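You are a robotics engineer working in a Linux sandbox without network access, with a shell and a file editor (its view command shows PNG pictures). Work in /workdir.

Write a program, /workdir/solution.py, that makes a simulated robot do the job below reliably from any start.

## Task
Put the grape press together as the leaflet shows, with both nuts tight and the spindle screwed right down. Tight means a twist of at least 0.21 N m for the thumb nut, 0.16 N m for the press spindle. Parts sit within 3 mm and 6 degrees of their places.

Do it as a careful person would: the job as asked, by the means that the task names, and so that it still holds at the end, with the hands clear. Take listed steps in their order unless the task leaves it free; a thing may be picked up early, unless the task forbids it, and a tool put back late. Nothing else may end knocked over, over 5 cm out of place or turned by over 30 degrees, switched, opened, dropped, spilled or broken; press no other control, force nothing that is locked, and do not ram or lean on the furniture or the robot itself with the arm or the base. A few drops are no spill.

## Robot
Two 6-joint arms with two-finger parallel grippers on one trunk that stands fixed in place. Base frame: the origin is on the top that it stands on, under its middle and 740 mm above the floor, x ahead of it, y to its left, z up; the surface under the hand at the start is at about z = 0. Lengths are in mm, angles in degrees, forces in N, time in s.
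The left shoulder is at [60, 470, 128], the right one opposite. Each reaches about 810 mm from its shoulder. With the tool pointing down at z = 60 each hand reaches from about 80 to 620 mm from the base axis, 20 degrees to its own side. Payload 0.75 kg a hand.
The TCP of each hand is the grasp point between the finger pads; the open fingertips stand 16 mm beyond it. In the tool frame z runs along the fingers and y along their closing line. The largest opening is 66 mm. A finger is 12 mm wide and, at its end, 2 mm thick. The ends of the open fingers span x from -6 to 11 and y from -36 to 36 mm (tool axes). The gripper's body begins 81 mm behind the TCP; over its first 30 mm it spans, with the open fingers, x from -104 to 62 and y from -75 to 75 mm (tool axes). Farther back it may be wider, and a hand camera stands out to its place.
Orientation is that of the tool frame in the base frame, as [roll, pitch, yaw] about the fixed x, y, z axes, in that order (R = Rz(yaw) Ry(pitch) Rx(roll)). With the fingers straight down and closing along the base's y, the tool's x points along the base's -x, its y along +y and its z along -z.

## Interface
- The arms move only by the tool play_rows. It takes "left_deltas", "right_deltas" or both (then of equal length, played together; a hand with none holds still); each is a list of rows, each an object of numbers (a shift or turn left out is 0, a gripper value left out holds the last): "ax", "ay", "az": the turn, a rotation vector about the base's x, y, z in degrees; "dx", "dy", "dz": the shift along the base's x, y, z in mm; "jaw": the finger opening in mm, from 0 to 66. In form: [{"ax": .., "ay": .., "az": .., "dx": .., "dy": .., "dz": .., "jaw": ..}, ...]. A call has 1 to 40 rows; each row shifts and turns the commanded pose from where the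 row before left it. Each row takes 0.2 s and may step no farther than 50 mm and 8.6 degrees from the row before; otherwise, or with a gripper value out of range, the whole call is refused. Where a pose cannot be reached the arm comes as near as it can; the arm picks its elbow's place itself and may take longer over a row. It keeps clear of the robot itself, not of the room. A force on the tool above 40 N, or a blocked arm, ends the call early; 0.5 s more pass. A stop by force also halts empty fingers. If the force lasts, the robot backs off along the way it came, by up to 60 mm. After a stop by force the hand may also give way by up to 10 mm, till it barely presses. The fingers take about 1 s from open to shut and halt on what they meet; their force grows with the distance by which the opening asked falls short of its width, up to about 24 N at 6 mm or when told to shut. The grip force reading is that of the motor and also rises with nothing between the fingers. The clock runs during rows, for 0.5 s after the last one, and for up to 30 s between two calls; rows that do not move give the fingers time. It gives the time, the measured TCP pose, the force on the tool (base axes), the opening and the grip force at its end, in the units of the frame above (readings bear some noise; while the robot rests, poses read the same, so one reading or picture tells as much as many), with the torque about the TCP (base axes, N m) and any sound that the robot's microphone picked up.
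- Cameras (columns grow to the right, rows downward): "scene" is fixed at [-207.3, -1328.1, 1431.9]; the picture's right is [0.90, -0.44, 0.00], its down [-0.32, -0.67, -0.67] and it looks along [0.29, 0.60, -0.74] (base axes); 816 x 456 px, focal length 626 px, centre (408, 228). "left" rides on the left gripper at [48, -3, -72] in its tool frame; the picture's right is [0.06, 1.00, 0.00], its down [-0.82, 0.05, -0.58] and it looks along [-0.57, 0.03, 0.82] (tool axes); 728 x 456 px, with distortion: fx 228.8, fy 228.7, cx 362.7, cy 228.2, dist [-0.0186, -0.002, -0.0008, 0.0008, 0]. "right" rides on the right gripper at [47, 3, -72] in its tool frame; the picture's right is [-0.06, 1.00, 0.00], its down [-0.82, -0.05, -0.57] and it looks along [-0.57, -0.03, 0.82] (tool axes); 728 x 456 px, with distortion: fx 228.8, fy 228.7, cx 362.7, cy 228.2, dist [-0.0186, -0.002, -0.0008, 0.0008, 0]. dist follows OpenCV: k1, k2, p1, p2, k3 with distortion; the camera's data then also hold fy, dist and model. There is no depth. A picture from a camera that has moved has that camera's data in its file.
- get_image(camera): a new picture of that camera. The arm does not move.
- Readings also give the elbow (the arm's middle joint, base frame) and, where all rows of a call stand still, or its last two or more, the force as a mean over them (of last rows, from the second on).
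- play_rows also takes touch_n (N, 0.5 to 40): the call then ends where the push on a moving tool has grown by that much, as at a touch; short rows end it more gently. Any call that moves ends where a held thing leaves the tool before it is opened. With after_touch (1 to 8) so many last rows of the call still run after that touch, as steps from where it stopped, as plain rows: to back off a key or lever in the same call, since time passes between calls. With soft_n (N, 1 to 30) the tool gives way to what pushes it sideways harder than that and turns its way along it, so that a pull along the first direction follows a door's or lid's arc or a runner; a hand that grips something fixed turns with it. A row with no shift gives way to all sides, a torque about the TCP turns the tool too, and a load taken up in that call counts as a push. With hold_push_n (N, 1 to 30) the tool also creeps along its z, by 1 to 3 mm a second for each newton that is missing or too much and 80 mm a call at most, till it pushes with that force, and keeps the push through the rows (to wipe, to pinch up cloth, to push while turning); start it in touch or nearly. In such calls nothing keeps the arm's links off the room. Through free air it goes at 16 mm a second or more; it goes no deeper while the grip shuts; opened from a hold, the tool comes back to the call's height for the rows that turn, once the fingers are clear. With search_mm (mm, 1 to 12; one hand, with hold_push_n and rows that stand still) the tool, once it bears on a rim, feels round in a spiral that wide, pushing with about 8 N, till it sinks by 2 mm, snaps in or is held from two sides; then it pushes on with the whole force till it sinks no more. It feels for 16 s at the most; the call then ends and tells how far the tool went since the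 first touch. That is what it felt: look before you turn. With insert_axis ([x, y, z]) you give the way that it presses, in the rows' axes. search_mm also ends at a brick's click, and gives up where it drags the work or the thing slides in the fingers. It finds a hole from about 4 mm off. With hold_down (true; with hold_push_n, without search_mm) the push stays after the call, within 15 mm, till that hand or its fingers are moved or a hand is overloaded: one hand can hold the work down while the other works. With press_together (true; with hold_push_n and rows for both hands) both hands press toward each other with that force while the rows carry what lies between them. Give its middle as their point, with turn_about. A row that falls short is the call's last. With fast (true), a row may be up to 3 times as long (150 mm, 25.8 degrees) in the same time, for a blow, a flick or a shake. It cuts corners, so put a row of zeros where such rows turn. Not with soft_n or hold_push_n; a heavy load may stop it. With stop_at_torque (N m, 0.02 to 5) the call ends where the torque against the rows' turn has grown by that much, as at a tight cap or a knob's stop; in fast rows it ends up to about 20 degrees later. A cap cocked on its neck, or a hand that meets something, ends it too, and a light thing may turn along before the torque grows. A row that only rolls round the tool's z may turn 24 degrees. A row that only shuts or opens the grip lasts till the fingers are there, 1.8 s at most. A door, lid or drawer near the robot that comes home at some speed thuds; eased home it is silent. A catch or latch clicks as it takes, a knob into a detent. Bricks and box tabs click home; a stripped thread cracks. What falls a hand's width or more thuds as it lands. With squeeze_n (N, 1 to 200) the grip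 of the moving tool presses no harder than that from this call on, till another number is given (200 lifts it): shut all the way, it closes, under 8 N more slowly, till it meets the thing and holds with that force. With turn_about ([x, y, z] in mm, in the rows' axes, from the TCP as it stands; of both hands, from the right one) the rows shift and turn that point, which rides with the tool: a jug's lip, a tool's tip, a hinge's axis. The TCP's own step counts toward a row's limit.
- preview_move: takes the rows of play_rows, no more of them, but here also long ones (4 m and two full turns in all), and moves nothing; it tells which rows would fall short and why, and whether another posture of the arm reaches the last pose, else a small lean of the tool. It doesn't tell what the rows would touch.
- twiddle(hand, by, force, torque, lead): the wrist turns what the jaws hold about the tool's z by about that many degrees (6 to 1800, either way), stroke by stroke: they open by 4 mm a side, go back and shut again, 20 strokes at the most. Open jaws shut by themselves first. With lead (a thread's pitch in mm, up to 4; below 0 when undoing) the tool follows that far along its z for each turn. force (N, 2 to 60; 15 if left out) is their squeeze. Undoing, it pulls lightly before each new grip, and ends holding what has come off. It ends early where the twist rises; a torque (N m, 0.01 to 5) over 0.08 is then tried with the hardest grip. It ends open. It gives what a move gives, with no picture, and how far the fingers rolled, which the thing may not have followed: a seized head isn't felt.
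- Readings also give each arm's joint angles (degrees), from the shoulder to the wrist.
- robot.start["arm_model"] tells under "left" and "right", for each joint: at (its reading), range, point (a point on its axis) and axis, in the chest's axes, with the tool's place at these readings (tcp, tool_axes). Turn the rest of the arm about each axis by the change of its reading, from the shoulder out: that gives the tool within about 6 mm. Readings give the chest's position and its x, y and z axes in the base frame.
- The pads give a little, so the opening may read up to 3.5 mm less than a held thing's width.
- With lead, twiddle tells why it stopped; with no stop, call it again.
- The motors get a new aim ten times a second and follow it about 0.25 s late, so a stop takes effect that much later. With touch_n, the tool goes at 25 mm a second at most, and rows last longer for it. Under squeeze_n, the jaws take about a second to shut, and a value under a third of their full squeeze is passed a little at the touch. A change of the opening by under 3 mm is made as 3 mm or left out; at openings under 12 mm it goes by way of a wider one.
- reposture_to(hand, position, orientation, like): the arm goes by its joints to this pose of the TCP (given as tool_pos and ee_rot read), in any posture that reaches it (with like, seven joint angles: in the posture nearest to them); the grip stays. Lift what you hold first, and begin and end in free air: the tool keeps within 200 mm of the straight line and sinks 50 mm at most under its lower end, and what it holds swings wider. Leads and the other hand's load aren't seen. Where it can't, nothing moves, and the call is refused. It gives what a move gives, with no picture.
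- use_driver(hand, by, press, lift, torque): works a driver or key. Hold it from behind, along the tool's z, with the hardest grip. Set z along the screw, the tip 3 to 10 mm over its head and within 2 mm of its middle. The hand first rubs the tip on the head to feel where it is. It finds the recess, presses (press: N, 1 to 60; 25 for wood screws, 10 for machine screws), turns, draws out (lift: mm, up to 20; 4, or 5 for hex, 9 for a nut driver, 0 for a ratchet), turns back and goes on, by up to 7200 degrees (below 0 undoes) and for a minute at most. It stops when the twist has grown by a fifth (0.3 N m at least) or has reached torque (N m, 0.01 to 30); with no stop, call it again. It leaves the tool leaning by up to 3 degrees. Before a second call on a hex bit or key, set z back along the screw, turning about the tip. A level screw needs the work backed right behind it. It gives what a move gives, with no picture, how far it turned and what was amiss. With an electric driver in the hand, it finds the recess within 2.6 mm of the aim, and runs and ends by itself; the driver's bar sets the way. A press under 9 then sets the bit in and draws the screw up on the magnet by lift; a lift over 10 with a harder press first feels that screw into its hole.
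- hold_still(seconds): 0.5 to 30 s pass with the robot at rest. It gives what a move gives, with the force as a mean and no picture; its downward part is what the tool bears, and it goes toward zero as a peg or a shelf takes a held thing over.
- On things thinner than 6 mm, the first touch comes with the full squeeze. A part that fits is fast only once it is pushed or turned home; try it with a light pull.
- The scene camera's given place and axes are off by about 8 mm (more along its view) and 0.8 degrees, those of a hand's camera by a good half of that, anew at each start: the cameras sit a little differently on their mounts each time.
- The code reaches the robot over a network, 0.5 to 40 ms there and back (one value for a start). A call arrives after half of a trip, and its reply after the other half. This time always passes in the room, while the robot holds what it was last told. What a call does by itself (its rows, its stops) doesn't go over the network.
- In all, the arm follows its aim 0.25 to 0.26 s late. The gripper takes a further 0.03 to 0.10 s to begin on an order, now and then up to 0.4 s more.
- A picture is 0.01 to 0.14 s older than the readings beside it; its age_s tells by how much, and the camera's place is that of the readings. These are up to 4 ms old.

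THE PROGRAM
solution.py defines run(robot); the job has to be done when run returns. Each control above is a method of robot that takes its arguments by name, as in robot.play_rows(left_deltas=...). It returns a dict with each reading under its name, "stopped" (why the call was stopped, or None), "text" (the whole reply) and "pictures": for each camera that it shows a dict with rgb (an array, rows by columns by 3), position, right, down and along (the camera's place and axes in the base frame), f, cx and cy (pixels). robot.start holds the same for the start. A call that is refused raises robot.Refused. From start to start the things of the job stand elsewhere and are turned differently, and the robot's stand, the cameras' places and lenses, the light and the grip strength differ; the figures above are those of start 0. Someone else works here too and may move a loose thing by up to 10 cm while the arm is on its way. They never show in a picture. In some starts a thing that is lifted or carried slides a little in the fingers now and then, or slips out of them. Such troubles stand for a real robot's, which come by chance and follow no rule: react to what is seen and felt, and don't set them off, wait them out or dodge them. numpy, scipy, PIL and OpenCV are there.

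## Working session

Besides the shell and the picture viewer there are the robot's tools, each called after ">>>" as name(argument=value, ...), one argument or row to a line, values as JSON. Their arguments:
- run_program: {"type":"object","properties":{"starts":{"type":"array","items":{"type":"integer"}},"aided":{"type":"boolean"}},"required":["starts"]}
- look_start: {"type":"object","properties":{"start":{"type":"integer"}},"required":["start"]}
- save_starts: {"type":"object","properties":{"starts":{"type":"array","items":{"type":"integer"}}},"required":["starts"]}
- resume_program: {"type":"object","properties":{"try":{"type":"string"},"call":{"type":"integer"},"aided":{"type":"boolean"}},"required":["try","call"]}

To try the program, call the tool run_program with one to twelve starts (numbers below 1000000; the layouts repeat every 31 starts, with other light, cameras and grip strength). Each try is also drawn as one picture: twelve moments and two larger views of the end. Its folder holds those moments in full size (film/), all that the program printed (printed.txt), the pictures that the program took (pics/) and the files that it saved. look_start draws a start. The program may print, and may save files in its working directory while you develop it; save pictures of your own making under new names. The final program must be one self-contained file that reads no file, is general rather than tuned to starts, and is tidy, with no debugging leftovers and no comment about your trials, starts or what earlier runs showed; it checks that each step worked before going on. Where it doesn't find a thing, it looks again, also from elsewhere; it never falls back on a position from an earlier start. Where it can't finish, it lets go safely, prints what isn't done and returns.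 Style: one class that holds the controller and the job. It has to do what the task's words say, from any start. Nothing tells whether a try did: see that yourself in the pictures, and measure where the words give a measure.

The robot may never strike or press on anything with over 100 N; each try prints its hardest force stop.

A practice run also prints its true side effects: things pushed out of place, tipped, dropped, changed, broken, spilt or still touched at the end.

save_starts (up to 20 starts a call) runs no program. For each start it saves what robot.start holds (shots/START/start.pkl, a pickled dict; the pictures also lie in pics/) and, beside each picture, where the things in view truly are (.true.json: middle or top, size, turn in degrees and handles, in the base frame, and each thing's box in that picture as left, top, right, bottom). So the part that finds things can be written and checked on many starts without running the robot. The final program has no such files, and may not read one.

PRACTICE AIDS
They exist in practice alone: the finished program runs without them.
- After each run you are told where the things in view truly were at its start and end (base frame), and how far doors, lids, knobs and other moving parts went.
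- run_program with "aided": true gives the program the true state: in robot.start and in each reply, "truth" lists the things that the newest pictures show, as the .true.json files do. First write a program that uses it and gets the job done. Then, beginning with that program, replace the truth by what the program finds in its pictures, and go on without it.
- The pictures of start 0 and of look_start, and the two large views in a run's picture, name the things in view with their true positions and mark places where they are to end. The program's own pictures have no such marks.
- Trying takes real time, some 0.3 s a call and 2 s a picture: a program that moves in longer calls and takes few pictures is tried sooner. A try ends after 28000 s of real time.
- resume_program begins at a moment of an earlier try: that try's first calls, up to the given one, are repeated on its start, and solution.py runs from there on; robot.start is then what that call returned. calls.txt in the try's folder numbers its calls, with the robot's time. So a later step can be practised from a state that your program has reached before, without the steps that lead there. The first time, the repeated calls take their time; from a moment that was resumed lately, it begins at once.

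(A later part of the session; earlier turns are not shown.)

```bash
cd /workdir/src; cat f_move.py
```

```text
class Assembler:
    """Drives both arms, keeps track of the things on the table and does the job."""

    def __init__(self, robot):
        self.robot, self.random = robot, np.random.default_rng(1)
        self.mishaps = Setback, robot.Refused, np.linalg.LinAlgError
        self.things, self.pan, self.wanted, self.wall = [], None, list(STOCK), 590
        self.unknown = [box((100, 800), (-700, 700), (0, 195)), box((640, 900), (-450, 450), (0, 270))]   # yet to be seen
        self.arms = {side: Record(side=side, outward=np.sign(pose[1, 3]), calibration=np.zeros(21), lead=LEAD.copy(),
                                  aim=None, sure=False, held=None, grip=None, parked=False, watching=False, shots=[])
                     for side, pose in SHOULDER.items()}
        self.sense(robot.start)
        for arm in self.arms.values():
            picture = robot.start["pictures"][arm.side]
            camera = frame(picture["position"])
            camera[:3, :3] = Rotation.from_matrix(np.c_[picture["right"], picture["down"], picture["along"]]).as_matrix()
            arm.mount = inverse(links(arm.side, arm.joints)[2]) @ camera

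    # ------------------------------------------------------------ moving

    def sense(self, reply):
        for side, arm in self.arms.items():
            reading = frame(reply[f"{side}_tool_pos"])
            reading[:3, :3] = Rotation.from_euler("xyz", reply[f"{side}_ee_rot"], degrees=True).as_matrix()
            arm.joints, arm.gap, arm.torque = solve(side, reading), reply[f"{side}_finger_gap"], reply[f"{side}_ft_torque"]
        return reply

    def tool(self, arm, joints=None):
        return true_links(arm.side, arm.joints if joints is None else joints, arm.calibration)[2]

    def posture(self, arm, tool, give=0.0, point=PAD):
        """The joints that put the tool at this pose, or None. To reach it, it may lean by give about its point."""
        spot = carry(tool, point)
        outward = shift(*spot) @ about(2, heading(spot - SHOULDER[arm.side][:3, 3]))
        for lean in np.linspace(0, give, int(np.ceil(give / 2)) + 1):
            joints = solve(arm.side, shift(*-arm.calibration[12:15]) @ outward @ about(1, -lean) @ inverse(outward) @ tool)
            joints -= joint_errors(joints, arm.calibration)
            if joint_room(arm.side, joints) >= 0:
                return joints
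        return None

    def reaching(self, arm, tool, give=0.0, point=PAD):
        if (joints := self.posture(arm, tool, give, point)) is None:
            raise Setback("a place is out of reach")
        return joints

    def other(self, arm):
        return self.arms["left" if arm.side == "right" else "right"]

    def laden(self, arm):
        return arm.held is not None and arm.held.name not in ("stave", "thumb nut")

    def leads(self, arm, joints):
        return arm.lead + (LEAD_PER_MM + self.laden(arm) * LOAD_PER_MM) * apart(links(arm.side, joints)[2], SHOULDER[arm.side])

    def idle_aim(self, arm, joints):
        """The aim that leaves the arm at rest at these joints."""
        return np.clip(joints + self.leads(arm, joints).mean(0), JOINT_LOW[arm.side] - 0.5, JOINT_HIGH[arm.side] + 0.5)

    def take_aim(self, arm):
        """Makes the commanded pose known again, by commanding the one that the arm is in. For free air only."""
        aim = self.idle_aim(arm, arm.joints)
        pose = links(arm.side, aim)[2]
        try:
            self.sense(self.robot.reposture_to(hand=arm.side, position=pose[:3, 3].tolist(), orientation=Rotation.from_matrix(
                pose[:3, :3]).as_euler("xyz", degrees=True).tolist()))
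        except self.robot.Refused:
            arm.aim = aim if arm.aim is None else arm.aim
        else:
            arm.aim, arm.sure = aim, True

    def send(self, arm, aims, jaw=None, **options):
        """Commands the jaw if it is given, then the joints to these aims, one a row; tells whether the rows ran to their end."""
        rows, command = [] if jaw is None else [{"jaw": float(jaw)}], links(arm.side, arm.aim)[2]
        for aim in aims:
            more, command = rows_between(command, links(arm.side, aim)[2])
            rows += more
        arm.aim = solve(arm.side, command)
        for first in range(0, len(rows), 40):
            reply = self.sense(self.robot.play_rows(**{f"{arm.side}_deltas": rows[first:first + 40]}, **options))
            if reply["stopped"] or "out of reach" in reply["text"]:
                arm.aim, arm.sure = arm.joints.copy(), False
                return False
        return True

    def play(self, arm, path, learn=False, rest=False, **options):
        """Takes the joints along a path. Each joint's aim leads it by its friction and by its sag.

        With learn the leads are bettered by how far the joints fall short; with rest the arm is kept from creeping on."""
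        resting, aims, way = arm.joints.copy(), [arm.aim], np.zeros(6)
        for joints in path:
            go, (back, on) = np.abs(joints - resting) > SMALLEST_TURN, self.leads(arm, joints)
            way[go], resting[go] = np.sign(joints - resting)[go], joints[go]
            aims.append(np.where(go, joints + np.where(way > 0, on, back), aims[-1]))
        ran = self.send(arm, aims[1:] + rest * [aims[-1], aims[-1], self.idle_aim(arm, resting)], **options)
        if ran and learn:
            lesson = np.array([way < 0, way > 0]) * np.clip(resting - arm.joints, -1, 1)
            arm.lead = LEAD + np.clip(0.9 * (arm.lead - LEAD) + 0.45 * lesson, -1.5, 1.5)
        return ran

    def relax(self, arm):
        """Stops pressing on what the hand touches."""
        self.send(arm, [self.idle_aim(arm, arm.joints)])

    def paced(self, arm, start, goal, step):
        """The shares of a way, one for each row, at so many mm a row, with a gentle start and end."""
        tools = links(arm.side, np.linspace(start, goal, 9))[2]
        moves = twist(inverse(tools[:-1]) @ tools[1:])
        count = int(np.ceil(max(length(moves[:, :3]).sum() / step, length(moves[:, 3:]).sum() / 7, 1)))
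        if count < 3:
            return np.linspace(0, 1, count + 1)[1:]
        return np.r_[np.linspace(0.5 / count, 1 - 0.5 / count, count), 1 - 0.12 / count, 1]

    def glide(self, arm, goal, step=12.0, rest=False):
        """Moves the tool in a straight line to these joints."""
        ends = links(arm.side, [arm.joints, goal])[2]
        return self.play(arm, [solve(arm.side, between(*ends, share)) for share in self.paced(arm, arm.joints, goal, step)], rest=rest)

    def spare_wrist(self, arm, joints, point, slack):
        """The joints, but with wrist joints left alone that are within slack, since they move in jerks.

        The first three joints make up for it at the tool's point."""
        spared = np.where((np.abs(joints - arm.joints) < slack) & (np.arange(6) > 2), arm.joints, joints)
        for _ in range(3):
            spots = carry(self.tool(arm, spared + 0.01 * np.eye(4, 6, -1)), point)
            spared[:3] += np.linalg.solve((spots[1:] - spots[0]).T / 0.01, carry(self.tool(arm, joints), point) - spots[0])
        return spared if joint_room(arm.side, spared) > -0.6 else joints

    def settle(self, arm, joints, tolerance=1.5, point=PAD):
        for _ in range(4):
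            goal = self.spare_wrist(arm, joints, point, 1.0)
            if (goal[3:] == arm.joints[3:]).all() and length(
                    carry(self.tool(arm, goal), point) - carry(self.tool(arm), point)) < tolerance:
                break
            self.play(arm, [goal], learn=True)

    def set_jaw(self, arm, opening, **options):
        if abs(opening - arm.gap) > 2:
            self.sense(self.robot.play_rows(**{f"{arm.side}_deltas": [{"jaw": float(opening)}]}, **options))

    # ------------------------------------------------------------ keeping clear

    def solids(self, without=()):
        things = [thing for thing in self.things if not thing.lost or thing.name in ("pan", "rack")]
        return [solid for thing in things if all(thing is not other for other in without) for solid in placed(thing.pose, thing.shape.solids)]

    def obstacles(self, arm, without=()):
        """All but the table that the arm has to keep clear of."""
        return self.solids([*without, arm.held]) + ROBOT + self.unknown + [box((-400, 1200), (self.wall, 1000), (0, 1200))]

    def other_arm(self, arm):
        other = self.other(arm)
        elbow, _, tool = true_links(other.side, other.joints, other.calibration)
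        return [box((-40, 340), (-40, 40), (-40, 40), elbow)] + placed(tool, hand_solids(other.gap))

    def clearance(self, arm, joints, solids):
        elbow, _, tool = true_links(arm.side, joints, arm.calibration)
        balls = hand_balls(round(arm.gap))
        if arm.held:
            balls = np.vstack([balls, skin(placed(arm.grip, arm.held.shape.solids))])
        return np.minimum(room(tool, balls, solids), room(elbow, FOREARM_BALLS, solids))

    def route(self, arm, goal):
        """Postures through which the arm gets to these joints with room to spare, or None.

        Where a laden arm is stretched, shoulder and elbow turn the same way, or their friction reads as a force that stops it."""
        solids, start = self.obstacles(arm) + self.other_arm(arm), arm.joints
        ends = self.tool(arm, np.array([start, goal]))[:, :3, 3]
        spare = self.clearance(arm, np.array([start, goal]), solids) - 1.5
        checked = {}

        def free(a, b, margin):
            if (key := (a.tobytes(), b.tobytes(), margin)) not in checked:
                path = np.linspace(a, b, len(self.paced(arm, a, b, 14)) * 3 // 2 + 2)
                away = length(self.tool(arm, path)[:, None, :3, 3] - ends)
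                needed = np.minimum((spare + margin / 120 * away).min(1), margin)
                checked[key] = all((self.clearance(arm, path[k::4], solids) >= needed[k::4]).all() for k in (2, 0, 1, 3)
                                   if k < len(path))
            return checked[key]

        def raised(joints, angle, bend=0.0, wrist=0.5):
            return np.clip(joints + (0, -angle, bend, 0, wrist * (angle - bend), 0), JOINT_LOW[arm.side], JOINT_HIGH[arm.side])

        def ways_up(joints):
            if self.laden(arm) and (bend := 47 - joints[2]) > 7:
                for angle in 0.55 * bend + np.array((4, 10, 18)):
                    yield [raised(joints, angle + 2, -1.2, 1), raised(joints, angle, bend, 1)]
            yield []
            for angle in (6, 12, 20, 30, 42):
                yield [raised(joints, angle)]
                if (above := self.posture(arm, shift(z=7 * angle) @ self.tool(arm, joints), 2 * angle)) is not None:
                    yield [above]

        ways = sorted(product(enumerate(ways_up(start)), enumerate(ways_up(goal))), key=lambda way: way[0][0] + way[1][0])
        plain = [up + down[::-1] for (_, up), (_, down) in ways]
        odd = [[raised(joints + self.random.normal(size=6) * (6, 6, 12, 0, 10, 15), self.random.uniform(0, 35))
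                for joints in (start, goal)] for _ in range(150)]
        for detours, margin in product((plain, odd), (24, 12)):
            for vias in detours:
                stops = [start, *vias, goal]
                legs = list(zip(stops, stops[1:]))
                if all(free(a, b, margin) for a, b in legs[::2] + legs[1::2]):
                    return stops
        return None

    def travel(self, arm, goal):
        """Goes through free air to these joints, after the other arm has made way.

        A stretched arm that starts fast reads a force that stops it, so it goes slowly with a load and after a stop."""
        if not (self.other(arm).parked or self.other(arm).watching or arm.watching):
            self.park(self.other(arm))
        slowest = 0.25 if self.laden(arm) or not arm.sure else 1
        if not arm.sure:
            self.take_aim(arm)
        stops = self.route(arm, goal)
        if stops is None:
            raise Setback("no free way for the arm")
        arm.parked = False
        path = [a + share * (b - a) for a, b in zip(stops, stops[1:])
                for share in self.paced(arm, a, b, 32 * np.clip((a[2] - 15) / 50, slowest, 1))]
        if not self.play(arm, path, learn=True):
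            raise Setback("the arm was stopped on its way")

    def park(self, arm):
        arm.parked = True
        try:
            self.travel(arm, self.posture(arm, shift(290, 420 * arm.outward, 300) @ pointing(-15 * arm.outward)))
        except Setback:
            arm.parked = False
            raise
        arm.parked = True
```

```bash
cd /workdir/src; cat h_handle.py
```

```text
    # ------------------------------------------------------------ planning a grasp

    def headroom(self, thing, pose, depth):
        """How far a thing has to be over this pose to be well clear of all around it."""
        rises = np.arange(depth + 22, depth + 130, 8.0)
        free = room(np.array([shift(z=rise) @ pose for rise in rises]), skin(thing.shape.solids), self.solids([thing])) > 14
        return rises[free.argmax()] if free.any() else rises[-1]

    def effort(self, arm, tool, width, depth, rise, solids, heavy):
        """How awkward it is to have the tool here, to draw it back and to lift it; infinite if it cannot be done."""
        poses = [tool, shift(z=depth + 8) @ tool, tool @ shift(z=-30), shift(z=rise) @ tool]
        postures = []
        for pose, give in zip(poses, (0, 0, 4, (rise - depth) / 7)):
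            postures.append(self.posture(arm, pose, give))
            if postures[-1] is None:
                return np.inf
        balls, postures = hand_balls(width + 8), np.array(postures)
        poses = np.array(poses + [tool @ shift(z=-15), shift(z=rise / 2) @ tool])
        space = min(room(poses, balls, solids, table=False).min(), room(tool, balls[balls[:, 2] < -20], []),
                    room(links(arm.side, postures)[0], FOREARM_BALLS, solids).min() - 8)
        if space < 1.5 or room(tool, balls, []) < 0:
            return np.inf
        strain = max(0, 14 - joint_room(arm.side, postures[:2]).min()) / 6 + abs(postures[0, 3]) / 60 + abs(postures[0, 5]) / 200
        stretch = max(0, 58 - postures[0, 2]) / 25 + heavy * max(0, 42 - postures[0, 2]) / 4
        return strain + stretch + max(0, 10 - space) / 2.5

    def efforts(self, thing, places, keys=None, crowd=()):
        """For each arm and grasp, or for those given: the least effort of having the thing at one of the places,
        with its turn and that place. The crowd are solids that are only thought to be there."""
        table, turns = {}, symmetries(thing.shape)
        for place, arm in product(places, self.arms.values()):
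            pose = seat_of(place)
            numbers = [number for number, hold in enumerate(thing.shape.grasps)
                       if (keys is None or (arm.side, number) in keys) and (place.base is None or hold.cost < MAKESHIFT)]
            if not numbers or apart(pose, SHOULDER[arm.side]) > 860:
                continue
            rise, heavy = self.headroom(thing, pose, place.depth), thing.shape is BEAM and place.base is None
            solids = [solid for solid in [*self.obstacles(arm, [thing]), *crowd] if gaps(pose[None, :3, 3], [solid], 400)[0] < 400]
            for number, turn in product(numbers, turns):
                hold = thing.shape.grasps[number]
                cost = self.effort(arm, pose @ turn @ hold.pose, hold.width, place.depth, rise, solids, heavy) + hold.cost / 2
                if cost < table.get((arm.side, number), [np.inf])[0]:
                    table[arm.side, number] = cost, turn, place
        return table

    def pair(self, thing, picks, places):
        """The easiest way to take the thing to a place with one grasp, or None. Grasps that were tried on it count less."""
        costs = {key: picks[key][0] + places[key][0] + 2 * thing.tried.count(key) for key in picks if key in places}
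        if not costs:
            return None
        key = min(costs, key=costs.get)
        hold, first, (placing, final, place) = thing.shape.grasps[key[1]], picks[key][1], places[key]
        return Record(arm=self.arms[key[0]], key=key, thing=thing, turn=first @ inverse(final), hold=final @ hold.pose,
                      width=hold.width, place=place, cost=costs[key], placing=placing, picks=picks)

    def grounded(self, thing):
        """The thing's pose, but right on the table if that is where it lies."""
        ground = thing.pose @ inverse(thing.rest)
        return level(ground) @ thing.rest if thing.base is None and abs(ground[2, 3]) < 9 and tilt(ground) < 6 else thing.pose

    def sunk(self, thing):
        """How deep a loose thing may stand in another."""
        return 0 if abs((self.grounded(thing) @ inverse(thing.rest))[2, 3]) < 1 else 22

    def picks(self, thing):
        return self.efforts(thing, [target(None, self.grounded(thing), self.sunk(thing))])

    def slots(self):
        return [target(rack, slot, 19.5) for rack in self.named("rack") for slot in SLOTS]

    def pockets(self):
        return [target(self.pan, seat, RING_TOP - FLOOR) for seat in POCKETS]

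    def vacant(self, thing, places, margin=1):
        """Those of the places that nothing else of the thing's kind is in the way of."""
        others = self.solids([other for other in self.things if other is thing or other.shape is not thing.shape])
        return [place for place in places if room(seat_of(place), skin(thing.shape.solids), others, table=False) > margin]

    def resting_places(self, thing, sides):
        """Places where the thing can be put down for a while in reach of these arms, the best first."""
        slots = self.vacant(thing, self.slots()) if thing.shape is STAVE else []
        slots.sort(key=lambda slot: apart(seat_of(slot), thing.pose))
        if slots and len(sides) == 1:
            return slots
        yaws = np.arange(0, 360 if thing.shape is SPINDLE else thing.shape.period or 1, 30)
        spots = [(x, y) for x, y in product(range(130, 540, 20), range(-450, 451, 20))
                 if all(220 < length(np.subtract((x, y), SHOULDER[side][:2, 3])) < 740 for side in sides)]
        poses = np.array([shift(x, y) @ about(2, yaw) @ rest_of(thing.shape) for (x, y), yaw in product(spots, yaws)])
        space = room(poses, skin(thing.shape.solids)[::5], self.solids([thing]) + ROBOT, table=False)
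        reach = np.max([np.abs(length(poses[:, :2, 3] - SHOULDER[side][:2, 3]) - 420) for side in sides], axis=0)
        order = np.argsort(reach / 6 - np.minimum(space, 60) + self.random.uniform(0, 30, len(poses)))
        return slots + [target(None, pose, 0) for pose in poses[order[space[order] > 14][:120]]]

    def stopover(self, thing, picks, places):
        """A plan that sets the thing down where a second grasp can take it on to its place, or else where it lies freer."""
        plans, spare = [], []
        for stop in self.resting_places(thing, {side for side, _ in [*picks, *places]}) if picks and places else ():
            if first := self.pair(thing, picks, self.efforts(thing, [stop], picks)):
                second = self.pair(thing, self.efforts(thing, [stop], places), places)
                first.cost += second.cost if second else 20
                (plans if second else spare).append(first)
            if len(plans) == 4:
                break
        return min(plans or spare[:1], key=lambda plan: plan.cost, default=None)

    def plan(self, thing, options):
        """How to take the thing to one of these places, or to a stopover if that is much easier; None if there is no way."""
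        picks, places = self.picks(thing), self.efforts(thing, options)
        direct = self.pair(thing, picks, places)
        if direct and direct.cost < 8:
            return direct
        detour = self.stopover(thing, picks, places)
        return detour if not direct or detour and detour.cost < direct.cost - 1 else direct

    # ------------------------------------------------------------ taking hold and letting go

    def inspect(self, arm, thing, tool):
        """Looks at a thing from just behind where the tool is or will be; tells whether the thing is there."""
        spot, turn, solids = carry(tool, PAD), shift(*-tool[:3, 3]) @ tool, self.obstacles(arm)
        for distance in np.arange(140, 260, 20) + 0.25 * np.ptp(thing.shape.edges[:, :3], axis=0).max():
            joints = self.posture(arm, camera_on(spot, distance, turn), 14)
            if joints is not None and self.clearance(arm, joints, solids) > 14:
                break
        else:
            joints = self.vantage(arm, spot, 220)
        self.travel(arm, joints)
        view = self.view(self.snap(arm))
        if thing.base is None:
            return self.observe(view, thing, 8, 10)
        if not self.observe(view, thing.base, 3 if thing.base is self.pan else 8, 8) and thing.base is not self.pan:
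            return False
        return self.behold_member(view, thing, thing.pose)

    def fit_member(self, view, thing, guess, spread, tries):
        """Fits a thing that stands in or on another. The spindle may have turned any way."""
        result = best_fit(view, thing.shape, guess, spread, tries, self.solids([thing]))
        if thing.shape is SPINDLE and result is not NO_FIT and (turn := bar_turn(view, result.pose)) is not None:
            if abs(turn) > 4:
                turn += twist(inverse(guess) @ result.pose)[5]
                result = best_fit(view, SPINDLE, guess @ about(2, turn), spread, tries, self.solids([thing]))
            result.match *= 1.25   # the knobs vouch for it
        return result

    def behold_member(self, view, thing, seat):
        """Tells whether a thing is seen at its seat, or a little above it, and betters its pose."""
        play, turn, tries = (2, 10, 6) if thing.shape.thread else (1, 2, 4)
        results = [(self.fit_member(view, thing, shift(z=rise) @ seat, (play, play, play + rise / 7, 2, 2, turn), tries), rise)
                   for rise in ((0,) if thing.firm else (0, 6, 13))]
        result, _ = max(results, key=lambda item: item[0].match - 0.06 * (item[1] > 0))
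        if result.match > 0.42:
            thing.pose = result.pose
        return result.match > 0.42

    def backed_off(self, arm, tool, thing):
        """The joints with the tool drawn back along itself till the fingers are clear of the thing."""
        poses = np.array([tool @ shift(z=-back) for back in range(20, 70, 6)])
        free = room(poses, hand_balls(round(arm.gap)), placed(thing.pose, thing.shape.solids), table=False) > 11
        for pose in poses[free.argmax() if free.any() else -1::-1]:
            if (joints := self.posture(arm, pose, 10)) is not None:
                return joints
        raise Setback("the hand cannot draw back")

    def approach(self, arm, thing, hold, width):
        """Brings the open fingers to just short of the thing."""
        tool, solids = thing.pose @ hold, self.obstacles(arm, [thing])
        self.set_jaw(arm, next((width + more for more in (18, 14, 11) if room(tool, hand_balls(width + more), solids, table=False) > 4
                                and room(self.grounded(thing) @ hold, hand_balls(width + more), []) > 0.5), width + 8))
        before = self.backed_off(arm, tool, thing)
        self.travel(arm, before)
        self.settle(arm, before, 2.0)

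    def last_look(self, arm, thing):
        """Tells whether the thing is still before the fingers, and betters its pose."""
        result = best_fit(self.view(self.snap(arm)), thing.shape, thing.pose, (1.5, 1.5, 1, 0.7, 0.7, 1.5), 6, self.solids([thing]),
                          enough=0.55)
        if there := result.match > 0.42:
            thing.pose = result.pose
        return there

    def reach_round(self, arm, thing, hold):
        """Puts the open fingers round the thing; gives the joints that they came from."""
        tool, before = thing.pose @ hold, arm.joints
        goal = self.reaching(arm, tool, 3)
        self.glide(arm, goal, 8)
        self.settle(arm, goal, 1.3)
        if length(carry(self.tool(arm), PAD) - carry(tool, PAD)) > 4.5:
            self.glide(arm, before)
            self.search(thing)
            raise Setback(f"the fingers did not get round the {thing.name}")
        return before

    def holds(self, arm):
        return arm.width - 5.5 < arm.gap < arm.width + 4

    def pick(self, plan):
        arm, thing = plan.arm, plan.thing
        thing.tried.append(plan.key)
        thing.rest, thing.pose = thing.rest @ plan.turn, (expected := thing.pose @ plan.turn)
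        for _ in range(2):
            if not self.inspect(arm, thing, thing.pose @ plan.hold):
                self.search(thing)
            if apart(thing.pose, expected) > 15 or length(twist(inverse(expected) @ thing.pose)[3:]) > 12:
                raise Setback(f"the {thing.name} has moved")
            self.approach(arm, thing, plan.hold, plan.width)
            if self.last_look(arm, thing):
                break
        before = self.reach_round(arm, thing, plan.hold)
        off = twist(shift(*-PAD) @ inverse(self.tool(arm)) @ thing.pose @ plan.hold @ shift(*PAD))
        arm.width = plan.width
        self.relax(arm)
        self.set_jaw(arm, 0)
        if not self.holds(arm):
            self.set_jaw(arm, min(plan.width + 10, WIDE))
            self.glide(arm, before)
            self.search(thing)
            raise Setback(f"the grip on the {thing.name} failed")
        rise = self.headroom(thing, thing.pose, self.sunk(thing))
        off *= (1, 0, 1, thing.shape is SPINDLE, 1, 0)
        arm.grip = arm.first_grip = shift(*PAD) @ frame(off[:3], off[3:]) @ shift(*-PAD) @ inverse(plan.hold)
        arm.held, thing.base = thing, None
        start = self.tool(arm) @ arm.grip
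        if not self.glide(arm, self.carrying(arm, start, rise, rise / 4), 9):
            raise Setback(f"the {thing.name} did not come free")
        self.lift_off(arm, target(None, start, rise + (5 if self.laden(arm) else -10)))

    def release(self, arm):
        thing = arm.held
        thing.pose = self.tool(arm) @ arm.grip
        self.relax(arm)
        self.set_jaw(arm, arm.width + 8)
        arm.held = None
        self.glide(arm, self.backed_off(arm, self.tool(arm), thing), 8)

    # ------------------------------------------------------------ putting a part in its place

    def carrying(self, arm, pose, height, give=3.0):
        """The joints that have the held thing so high over this pose."""
        joints = self.posture(arm, shift(z=height) @ pose @ inverse(arm.grip), give, arm.grip[:3, 3])
        if joints is None:
            raise Setback(f"the place for the {arm.held.name} is out of reach")
        return joints

    def in_hand(self, arm, view):
        """Fits the held thing in the hand's own picture."""
        tool, thing = self.tool(arm), arm.held
        spread = np.array((2, 0.8, 1.5, 5 if thing.name in ("spindle", "hoop") else 1.5, 3, 1.5))
        pivot, others = inverse(arm.first_grip) @ shift(*PAD), self.solids([thing])
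        result = best_fit(view, thing.shape, tool @ arm.first_grip, spread, 4, others, pivot)
        if result.match < 0.62:
            slid = best_fit(view, thing.shape, tool @ arm.grip, spread * (3, 1, 4, 2, 3, 1), 25, others, pivot)
            if slid.match > result.match + 0.1:
                result, arm.first_grip = slid, inverse(tool) @ slid.pose
        if result.match < 0.35:
            result = Record(pose=tool @ arm.grip, frame=tool @ arm.grip @ pivot, doubt=np.diag(np.square(2 * spread)), match=0)
        return result

    def behold_base(self, view, base, thing, doubt, tries, others=()):
        """Fits the base that a held thing is over. For a nut the stud is fitted too, as the whole press places it too roughly."""
        result = self.behold(view, base, doubt, tries, others)
        if thing.shape is NUT:
            end = about(2, 180 * (carry(inverse(base.pose), thing.pose[:3, 3])[0] < 0))
            stud = best_fit(view, STUD, (result or base).pose @ end, (2.5, 2.5, 1, 0.3, 0.3, 0.7), 12,
                            [*placed(thing.pose, NUT.solids), *others], shift(POST_RADIUS, 0, STUD_TOP), 0.8)
            if stud.match > 0.55 and stud.share > 0.4:
                result, stud.pose = stud, stud.pose @ end
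        return result

    def sight(self, arm, base):
        """Sees how the held thing sits in the fingers and where its base is; tells whether the base was seen."""
        if not self.holds(arm):
            raise Setback(f"the {arm.held.name} slipped out of the fingers")
        view, thing, watcher = self.view(self.snap(arm)), arm.held, self.other(arm)
        part = self.in_hand(arm, view)
        if thing.shape is SPINDLE and base is self.pan and not part.match:   # beside its hole it would sink just as freely
            raise Setback("the spindle has turned in the fingers")
        thing.pose = part.pose
        own = base and (self.behold_base(view, base, thing, 3, 4) or self.behold_base(view, base, thing, 10, 20))
        if own:
            self.relocate(base, own.pose)
        if base and watcher.watching:
            view, hand = self.view(self.snap(watcher)), self.other_arm(watcher)
            if again := self.behold_base(view, base, thing, 12, 12, hand):
                own = own or Record(pose=base.pose, frame=base.pose, doubt=np.diag(np.square((6, 6, 4, 1, 1, 1))))
                change = again.pose @ inverse(base.pose)
                seen = best_fit(view, thing.shape, change @ thing.pose, (7, 7, 7, 3, 8, 3), 24,
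                                placed(change, self.solids([thing]) + hand), inverse(arm.grip) @ shift(*PAD))
                if seen.match > 0.5:
                    thing.pose, pose = fused(part, own, seen, again, view.eye)
                    arm.first_grip = inverse(self.tool(arm)) @ thing.pose
                    self.relocate(base, pose)
        arm.grip = inverse(self.tool(arm)) @ thing.pose
        return base is None or own is not None

    def dip_per_mm(self, arm):
        return np.degrees(1 / apart(self.tool(arm) @ arm.grip, SHOULDER[arm.side]))

    def line_up(self, arm, joints):
        """Gets the held thing a few mm over where these joints have it, so that the shoulder alone can dip it there.

        Gives the joints at the end of that dip."""
        tip = arm.grip[:3, 3]
        for attempt in range(12):
            goal = self.spare_wrist(arm, joints, tip, 1.0 if attempt < 3 else 2.5)
            dipped, hover = arm.joints.copy(), goal.copy()
            dipped[1], height = goal[1], (goal[1] - arm.joints[1]) / self.dip_per_mm(arm)
            miss = apart(self.tool(arm, dipped) @ arm.grip, self.tool(arm, goal) @ arm.grip)
            if (goal[3:] == arm.joints[3:]).all() and miss < 0.45 + 0.04 * attempt and 1 < height < 14:
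                break
            hover[1] = arm.joints[1] if 3 < height < 12 else goal[1] - 7 * self.dip_per_mm(arm)
            self.play(arm, [hover], learn=True)
        return goal

    def dip(self, arm, angle):
        """Turns the shoulder alone."""
        goal = arm.joints.copy()
        goal[1] = angle
        return self.play(arm, np.linspace(arm.joints, goal, 5)[1:])

    def height_over(self, arm, place):
        return (self.tool(arm) @ arm.grip)[2, 3] - seat_of(place)[2, 3]

    def lift_off(self, arm, place):
        """Raises the held thing till it is clear over the brink of a place, so that it drags nothing along."""
        for _ in range(4):
            if (gap := self.height_over(arm, place) - place.depth) > 5:
                break
            self.dip(arm, arm.joints[1] - (10 - min(gap, 2)) * self.dip_per_mm(arm))

    def peek(self, arm, place):
        """Holds a nut out of the way, so that the camera sees the stud that it would hide."""
        self.lift_off(arm, place)
        tool = self.tool(arm)
        ray = carry(tool, PAD) - carry(tool, CAMERA)
        aside = np.clip(30 + 30 * length(ray[:2]) / ray[2], 0, 30) * -tool[:2, 0] / length(tool[:2, 0])
        self.glide(arm, self.carrying(arm, shift(*aside) @ seat_of(place), place.depth + 20, 7), 9, rest=True)
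        self.sight(arm, place.base)
        self.glide(arm, self.carrying(arm, seat_of(place), place.depth + 13, 5), 9)

    def sight_in(self, arm, place, stray):
        """Lines the held thing up by sight, this far beside its seat; gives the joints that have it at the brink."""
        for _ in range(3):
            before, hides = self.tool(arm), arm.held.shape is NUT
            if hides:
                self.peek(arm, place)
            else:
                self.sight(arm, place.base)
            goal = self.line_up(arm, self.carrying(arm, shift(*stray) @ seat_of(place), place.depth))
            change = twist(inverse(before @ arm.grip) @ self.tool(arm) @ arm.grip)
            if (hides or length(change[:2]) < 4) and length(change[3:]) < 2 + 2 * hides:
                break
        return goal

    def stir(self, arm, place, goal):
        """Leads the held thing slowly down or up to this height while it wags to and fro, so that its holes find
        their studs and do not jam there. Tells whether it got there."""
        scale, centre = self.dip_per_mm(arm), np.where(np.isin(range(6), (1, 2, 3)), arm.aim, self.idle_aim(arm, arm.joints))
        climb_per_degree = (self.tool(arm, arm.joints + np.eye(6)[4]) - self.tool(arm))[2] @ arm.grip[:, 3]
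        ahead, roll = 0.2 + min(0.9, 0.8 / abs(climb_per_degree)), 1.6 * (arm.held.shape is BEAM)
        led = height = self.height_over(arm, place)
        way = np.sign(goal - height)
        for cycle in range(40):
            inside, behind = place.depth - height, max(way * (led - height), 0)
            if way * (height - goal) > 0 or behind > (14 if way > 0 else 7 if inside < 5 else 5):
                break
            step = way * (3 if way > 0 else np.interp(inside, (-5, -3, 3, 6, 12, 14), (2, 0.9, 0.9, 1.2, 1.2, 3)))
            shares = np.linspace(0, 1, 9)[1:, None]
            wags = np.sin(2 * np.pi * (cycle + shares) / (1, 1, 1, 1, 2.5, 0.7))
            sizes = (min(5 + 1.5 * behind, 14) * scale, 0, 0, 0, ahead, roll * np.clip(inside / 3, 1, 2))
            self.send(arm, centre + wags * sizes - shares * np.eye(6)[1] * step * scale)
            centre[1], led, height = centre[1] - step * scale, led + step, self.height_over(arm, place)
        self.relax(arm)
        return way * (height - goal) > 0

    def slip_over(self, arm, place):
        """Works a nut or the beam down its studs, or else off them again; tells whether it is down.

        The beam may tip far down over one stud alone, and a nut may only slide up in the fingers."""
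        on = place.depth - (20 if arm.held.shape is BEAM else 6.5)
        if down := self.stir(arm, place, on):
            if arm.held.shape is NUT:
                self.sight(arm, None)
            down = self.height_over(arm, place) < on + 3 and apart(self.tool(arm) @ arm.grip, seat_of(place)) < 7
        if down and (self.press_home(arm, place) or self.stir(arm, place, 5)):
            return True
        if self.height_over(arm, place) < place.depth - 3:
            self.stir(arm, place, place.depth + 6)
        return False

    def drop_in(self, arm, place, brink):
        """Dips the held thing from over the brink and presses it home; tells whether it went in."""
        for push in (7, 12):
            self.dip(arm, max(brink[1] + push * self.dip_per_mm(arm), arm.joints[1] + 0.12))
            if self.height_over(arm, place) < place.depth - 4.5:
                if self.press_home(arm, place):
                    return True
                self.glide(arm, self.carrying(arm, seat_of(place), place.depth + 10, 5), 9)
                break
        return False

    def enter(self, arm, place):
        """Lines the held thing up over its seat and lowers it, again and again, until it goes in."""
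        bored = arm.held.shape is NUT or arm.held.shape is BEAM
        for attempt in range(8 if bored else 14):
            if attempt % 4 == 2 and (attempt > 2 or not self.other(arm).watching):
                self.stand_by(arm, place)
            if not bored or self.height_over(arm, place) > place.depth - 2:
                brink = self.sight_in(arm, place, self.random.normal(size=2) * np.clip(0.3 * (attempt - 1), 0, 1.5))
                if bored:
                    self.dip(arm, max(brink[1] - 4 * self.dip_per_mm(arm), arm.joints[1] + 0.12))
            if self.slip_over(arm, place) if bored else self.drop_in(arm, place, brink):
                return
            self.lift_off(arm, place)
        raise Setback(f"the {arm.held.name} does not go in")

    def press_home(self, arm, place):
        """Takes the held thing down to its seat; tells whether it got there, as far as the joints can tell."""
        for push in (3, 9):
            start = self.tool(arm) @ arm.grip
            goal = self.carrying(arm, shift(*start[:2, 3] - seat_of(place)[:2, 3]) @ seat_of(place), -push, 6)
            self.glide(arm, self.spare_wrist(arm, goal, arm.grip[:3, 3], 1.2), 5)
            if (height := self.height_over(arm, place)) < 1.5 or height > 25:
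                break
        return -6 < height < max(7, place.depth / 3)

    def hover(self, arm, place):
        """Carries the held thing to just over its place."""
        rise = self.headroom(arm.held, seat_of(place), place.depth)
        give = (rise - place.depth) / 5 + 3
        self.travel(arm, self.carrying(arm, seat_of(place), rise, give))
        if not self.sight(arm, place.base):
            self.stand_by(arm, place)
            if not self.sight(arm, place.base):
                place.base.lost = True
                raise Setback(f"the {place.base.name} is not where it was")
        if rise > place.depth + 30:
            self.settle(arm, self.carrying(arm, seat_of(place), rise, give), 2.0, arm.grip[:3, 3])
        if arm.held.shape is not NUT:
            self.glide(arm, self.carrying(arm, seat_of(place), place.depth + 9, 5), 9)

    def put(self, arm, place):
        thing = arm.held
        self.hover(arm, place)
        if place.depth:
            self.enter(arm, place)
        else:
            self.press_home(arm, place)
        self.release(arm)
        self.other(arm).watching = False
        thing.base, thing.firm, thing.pose = place.base, False, seat_of(place)
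        thing.rest = rest_of(thing.shape) if place.base is None else np.eye(4)
```

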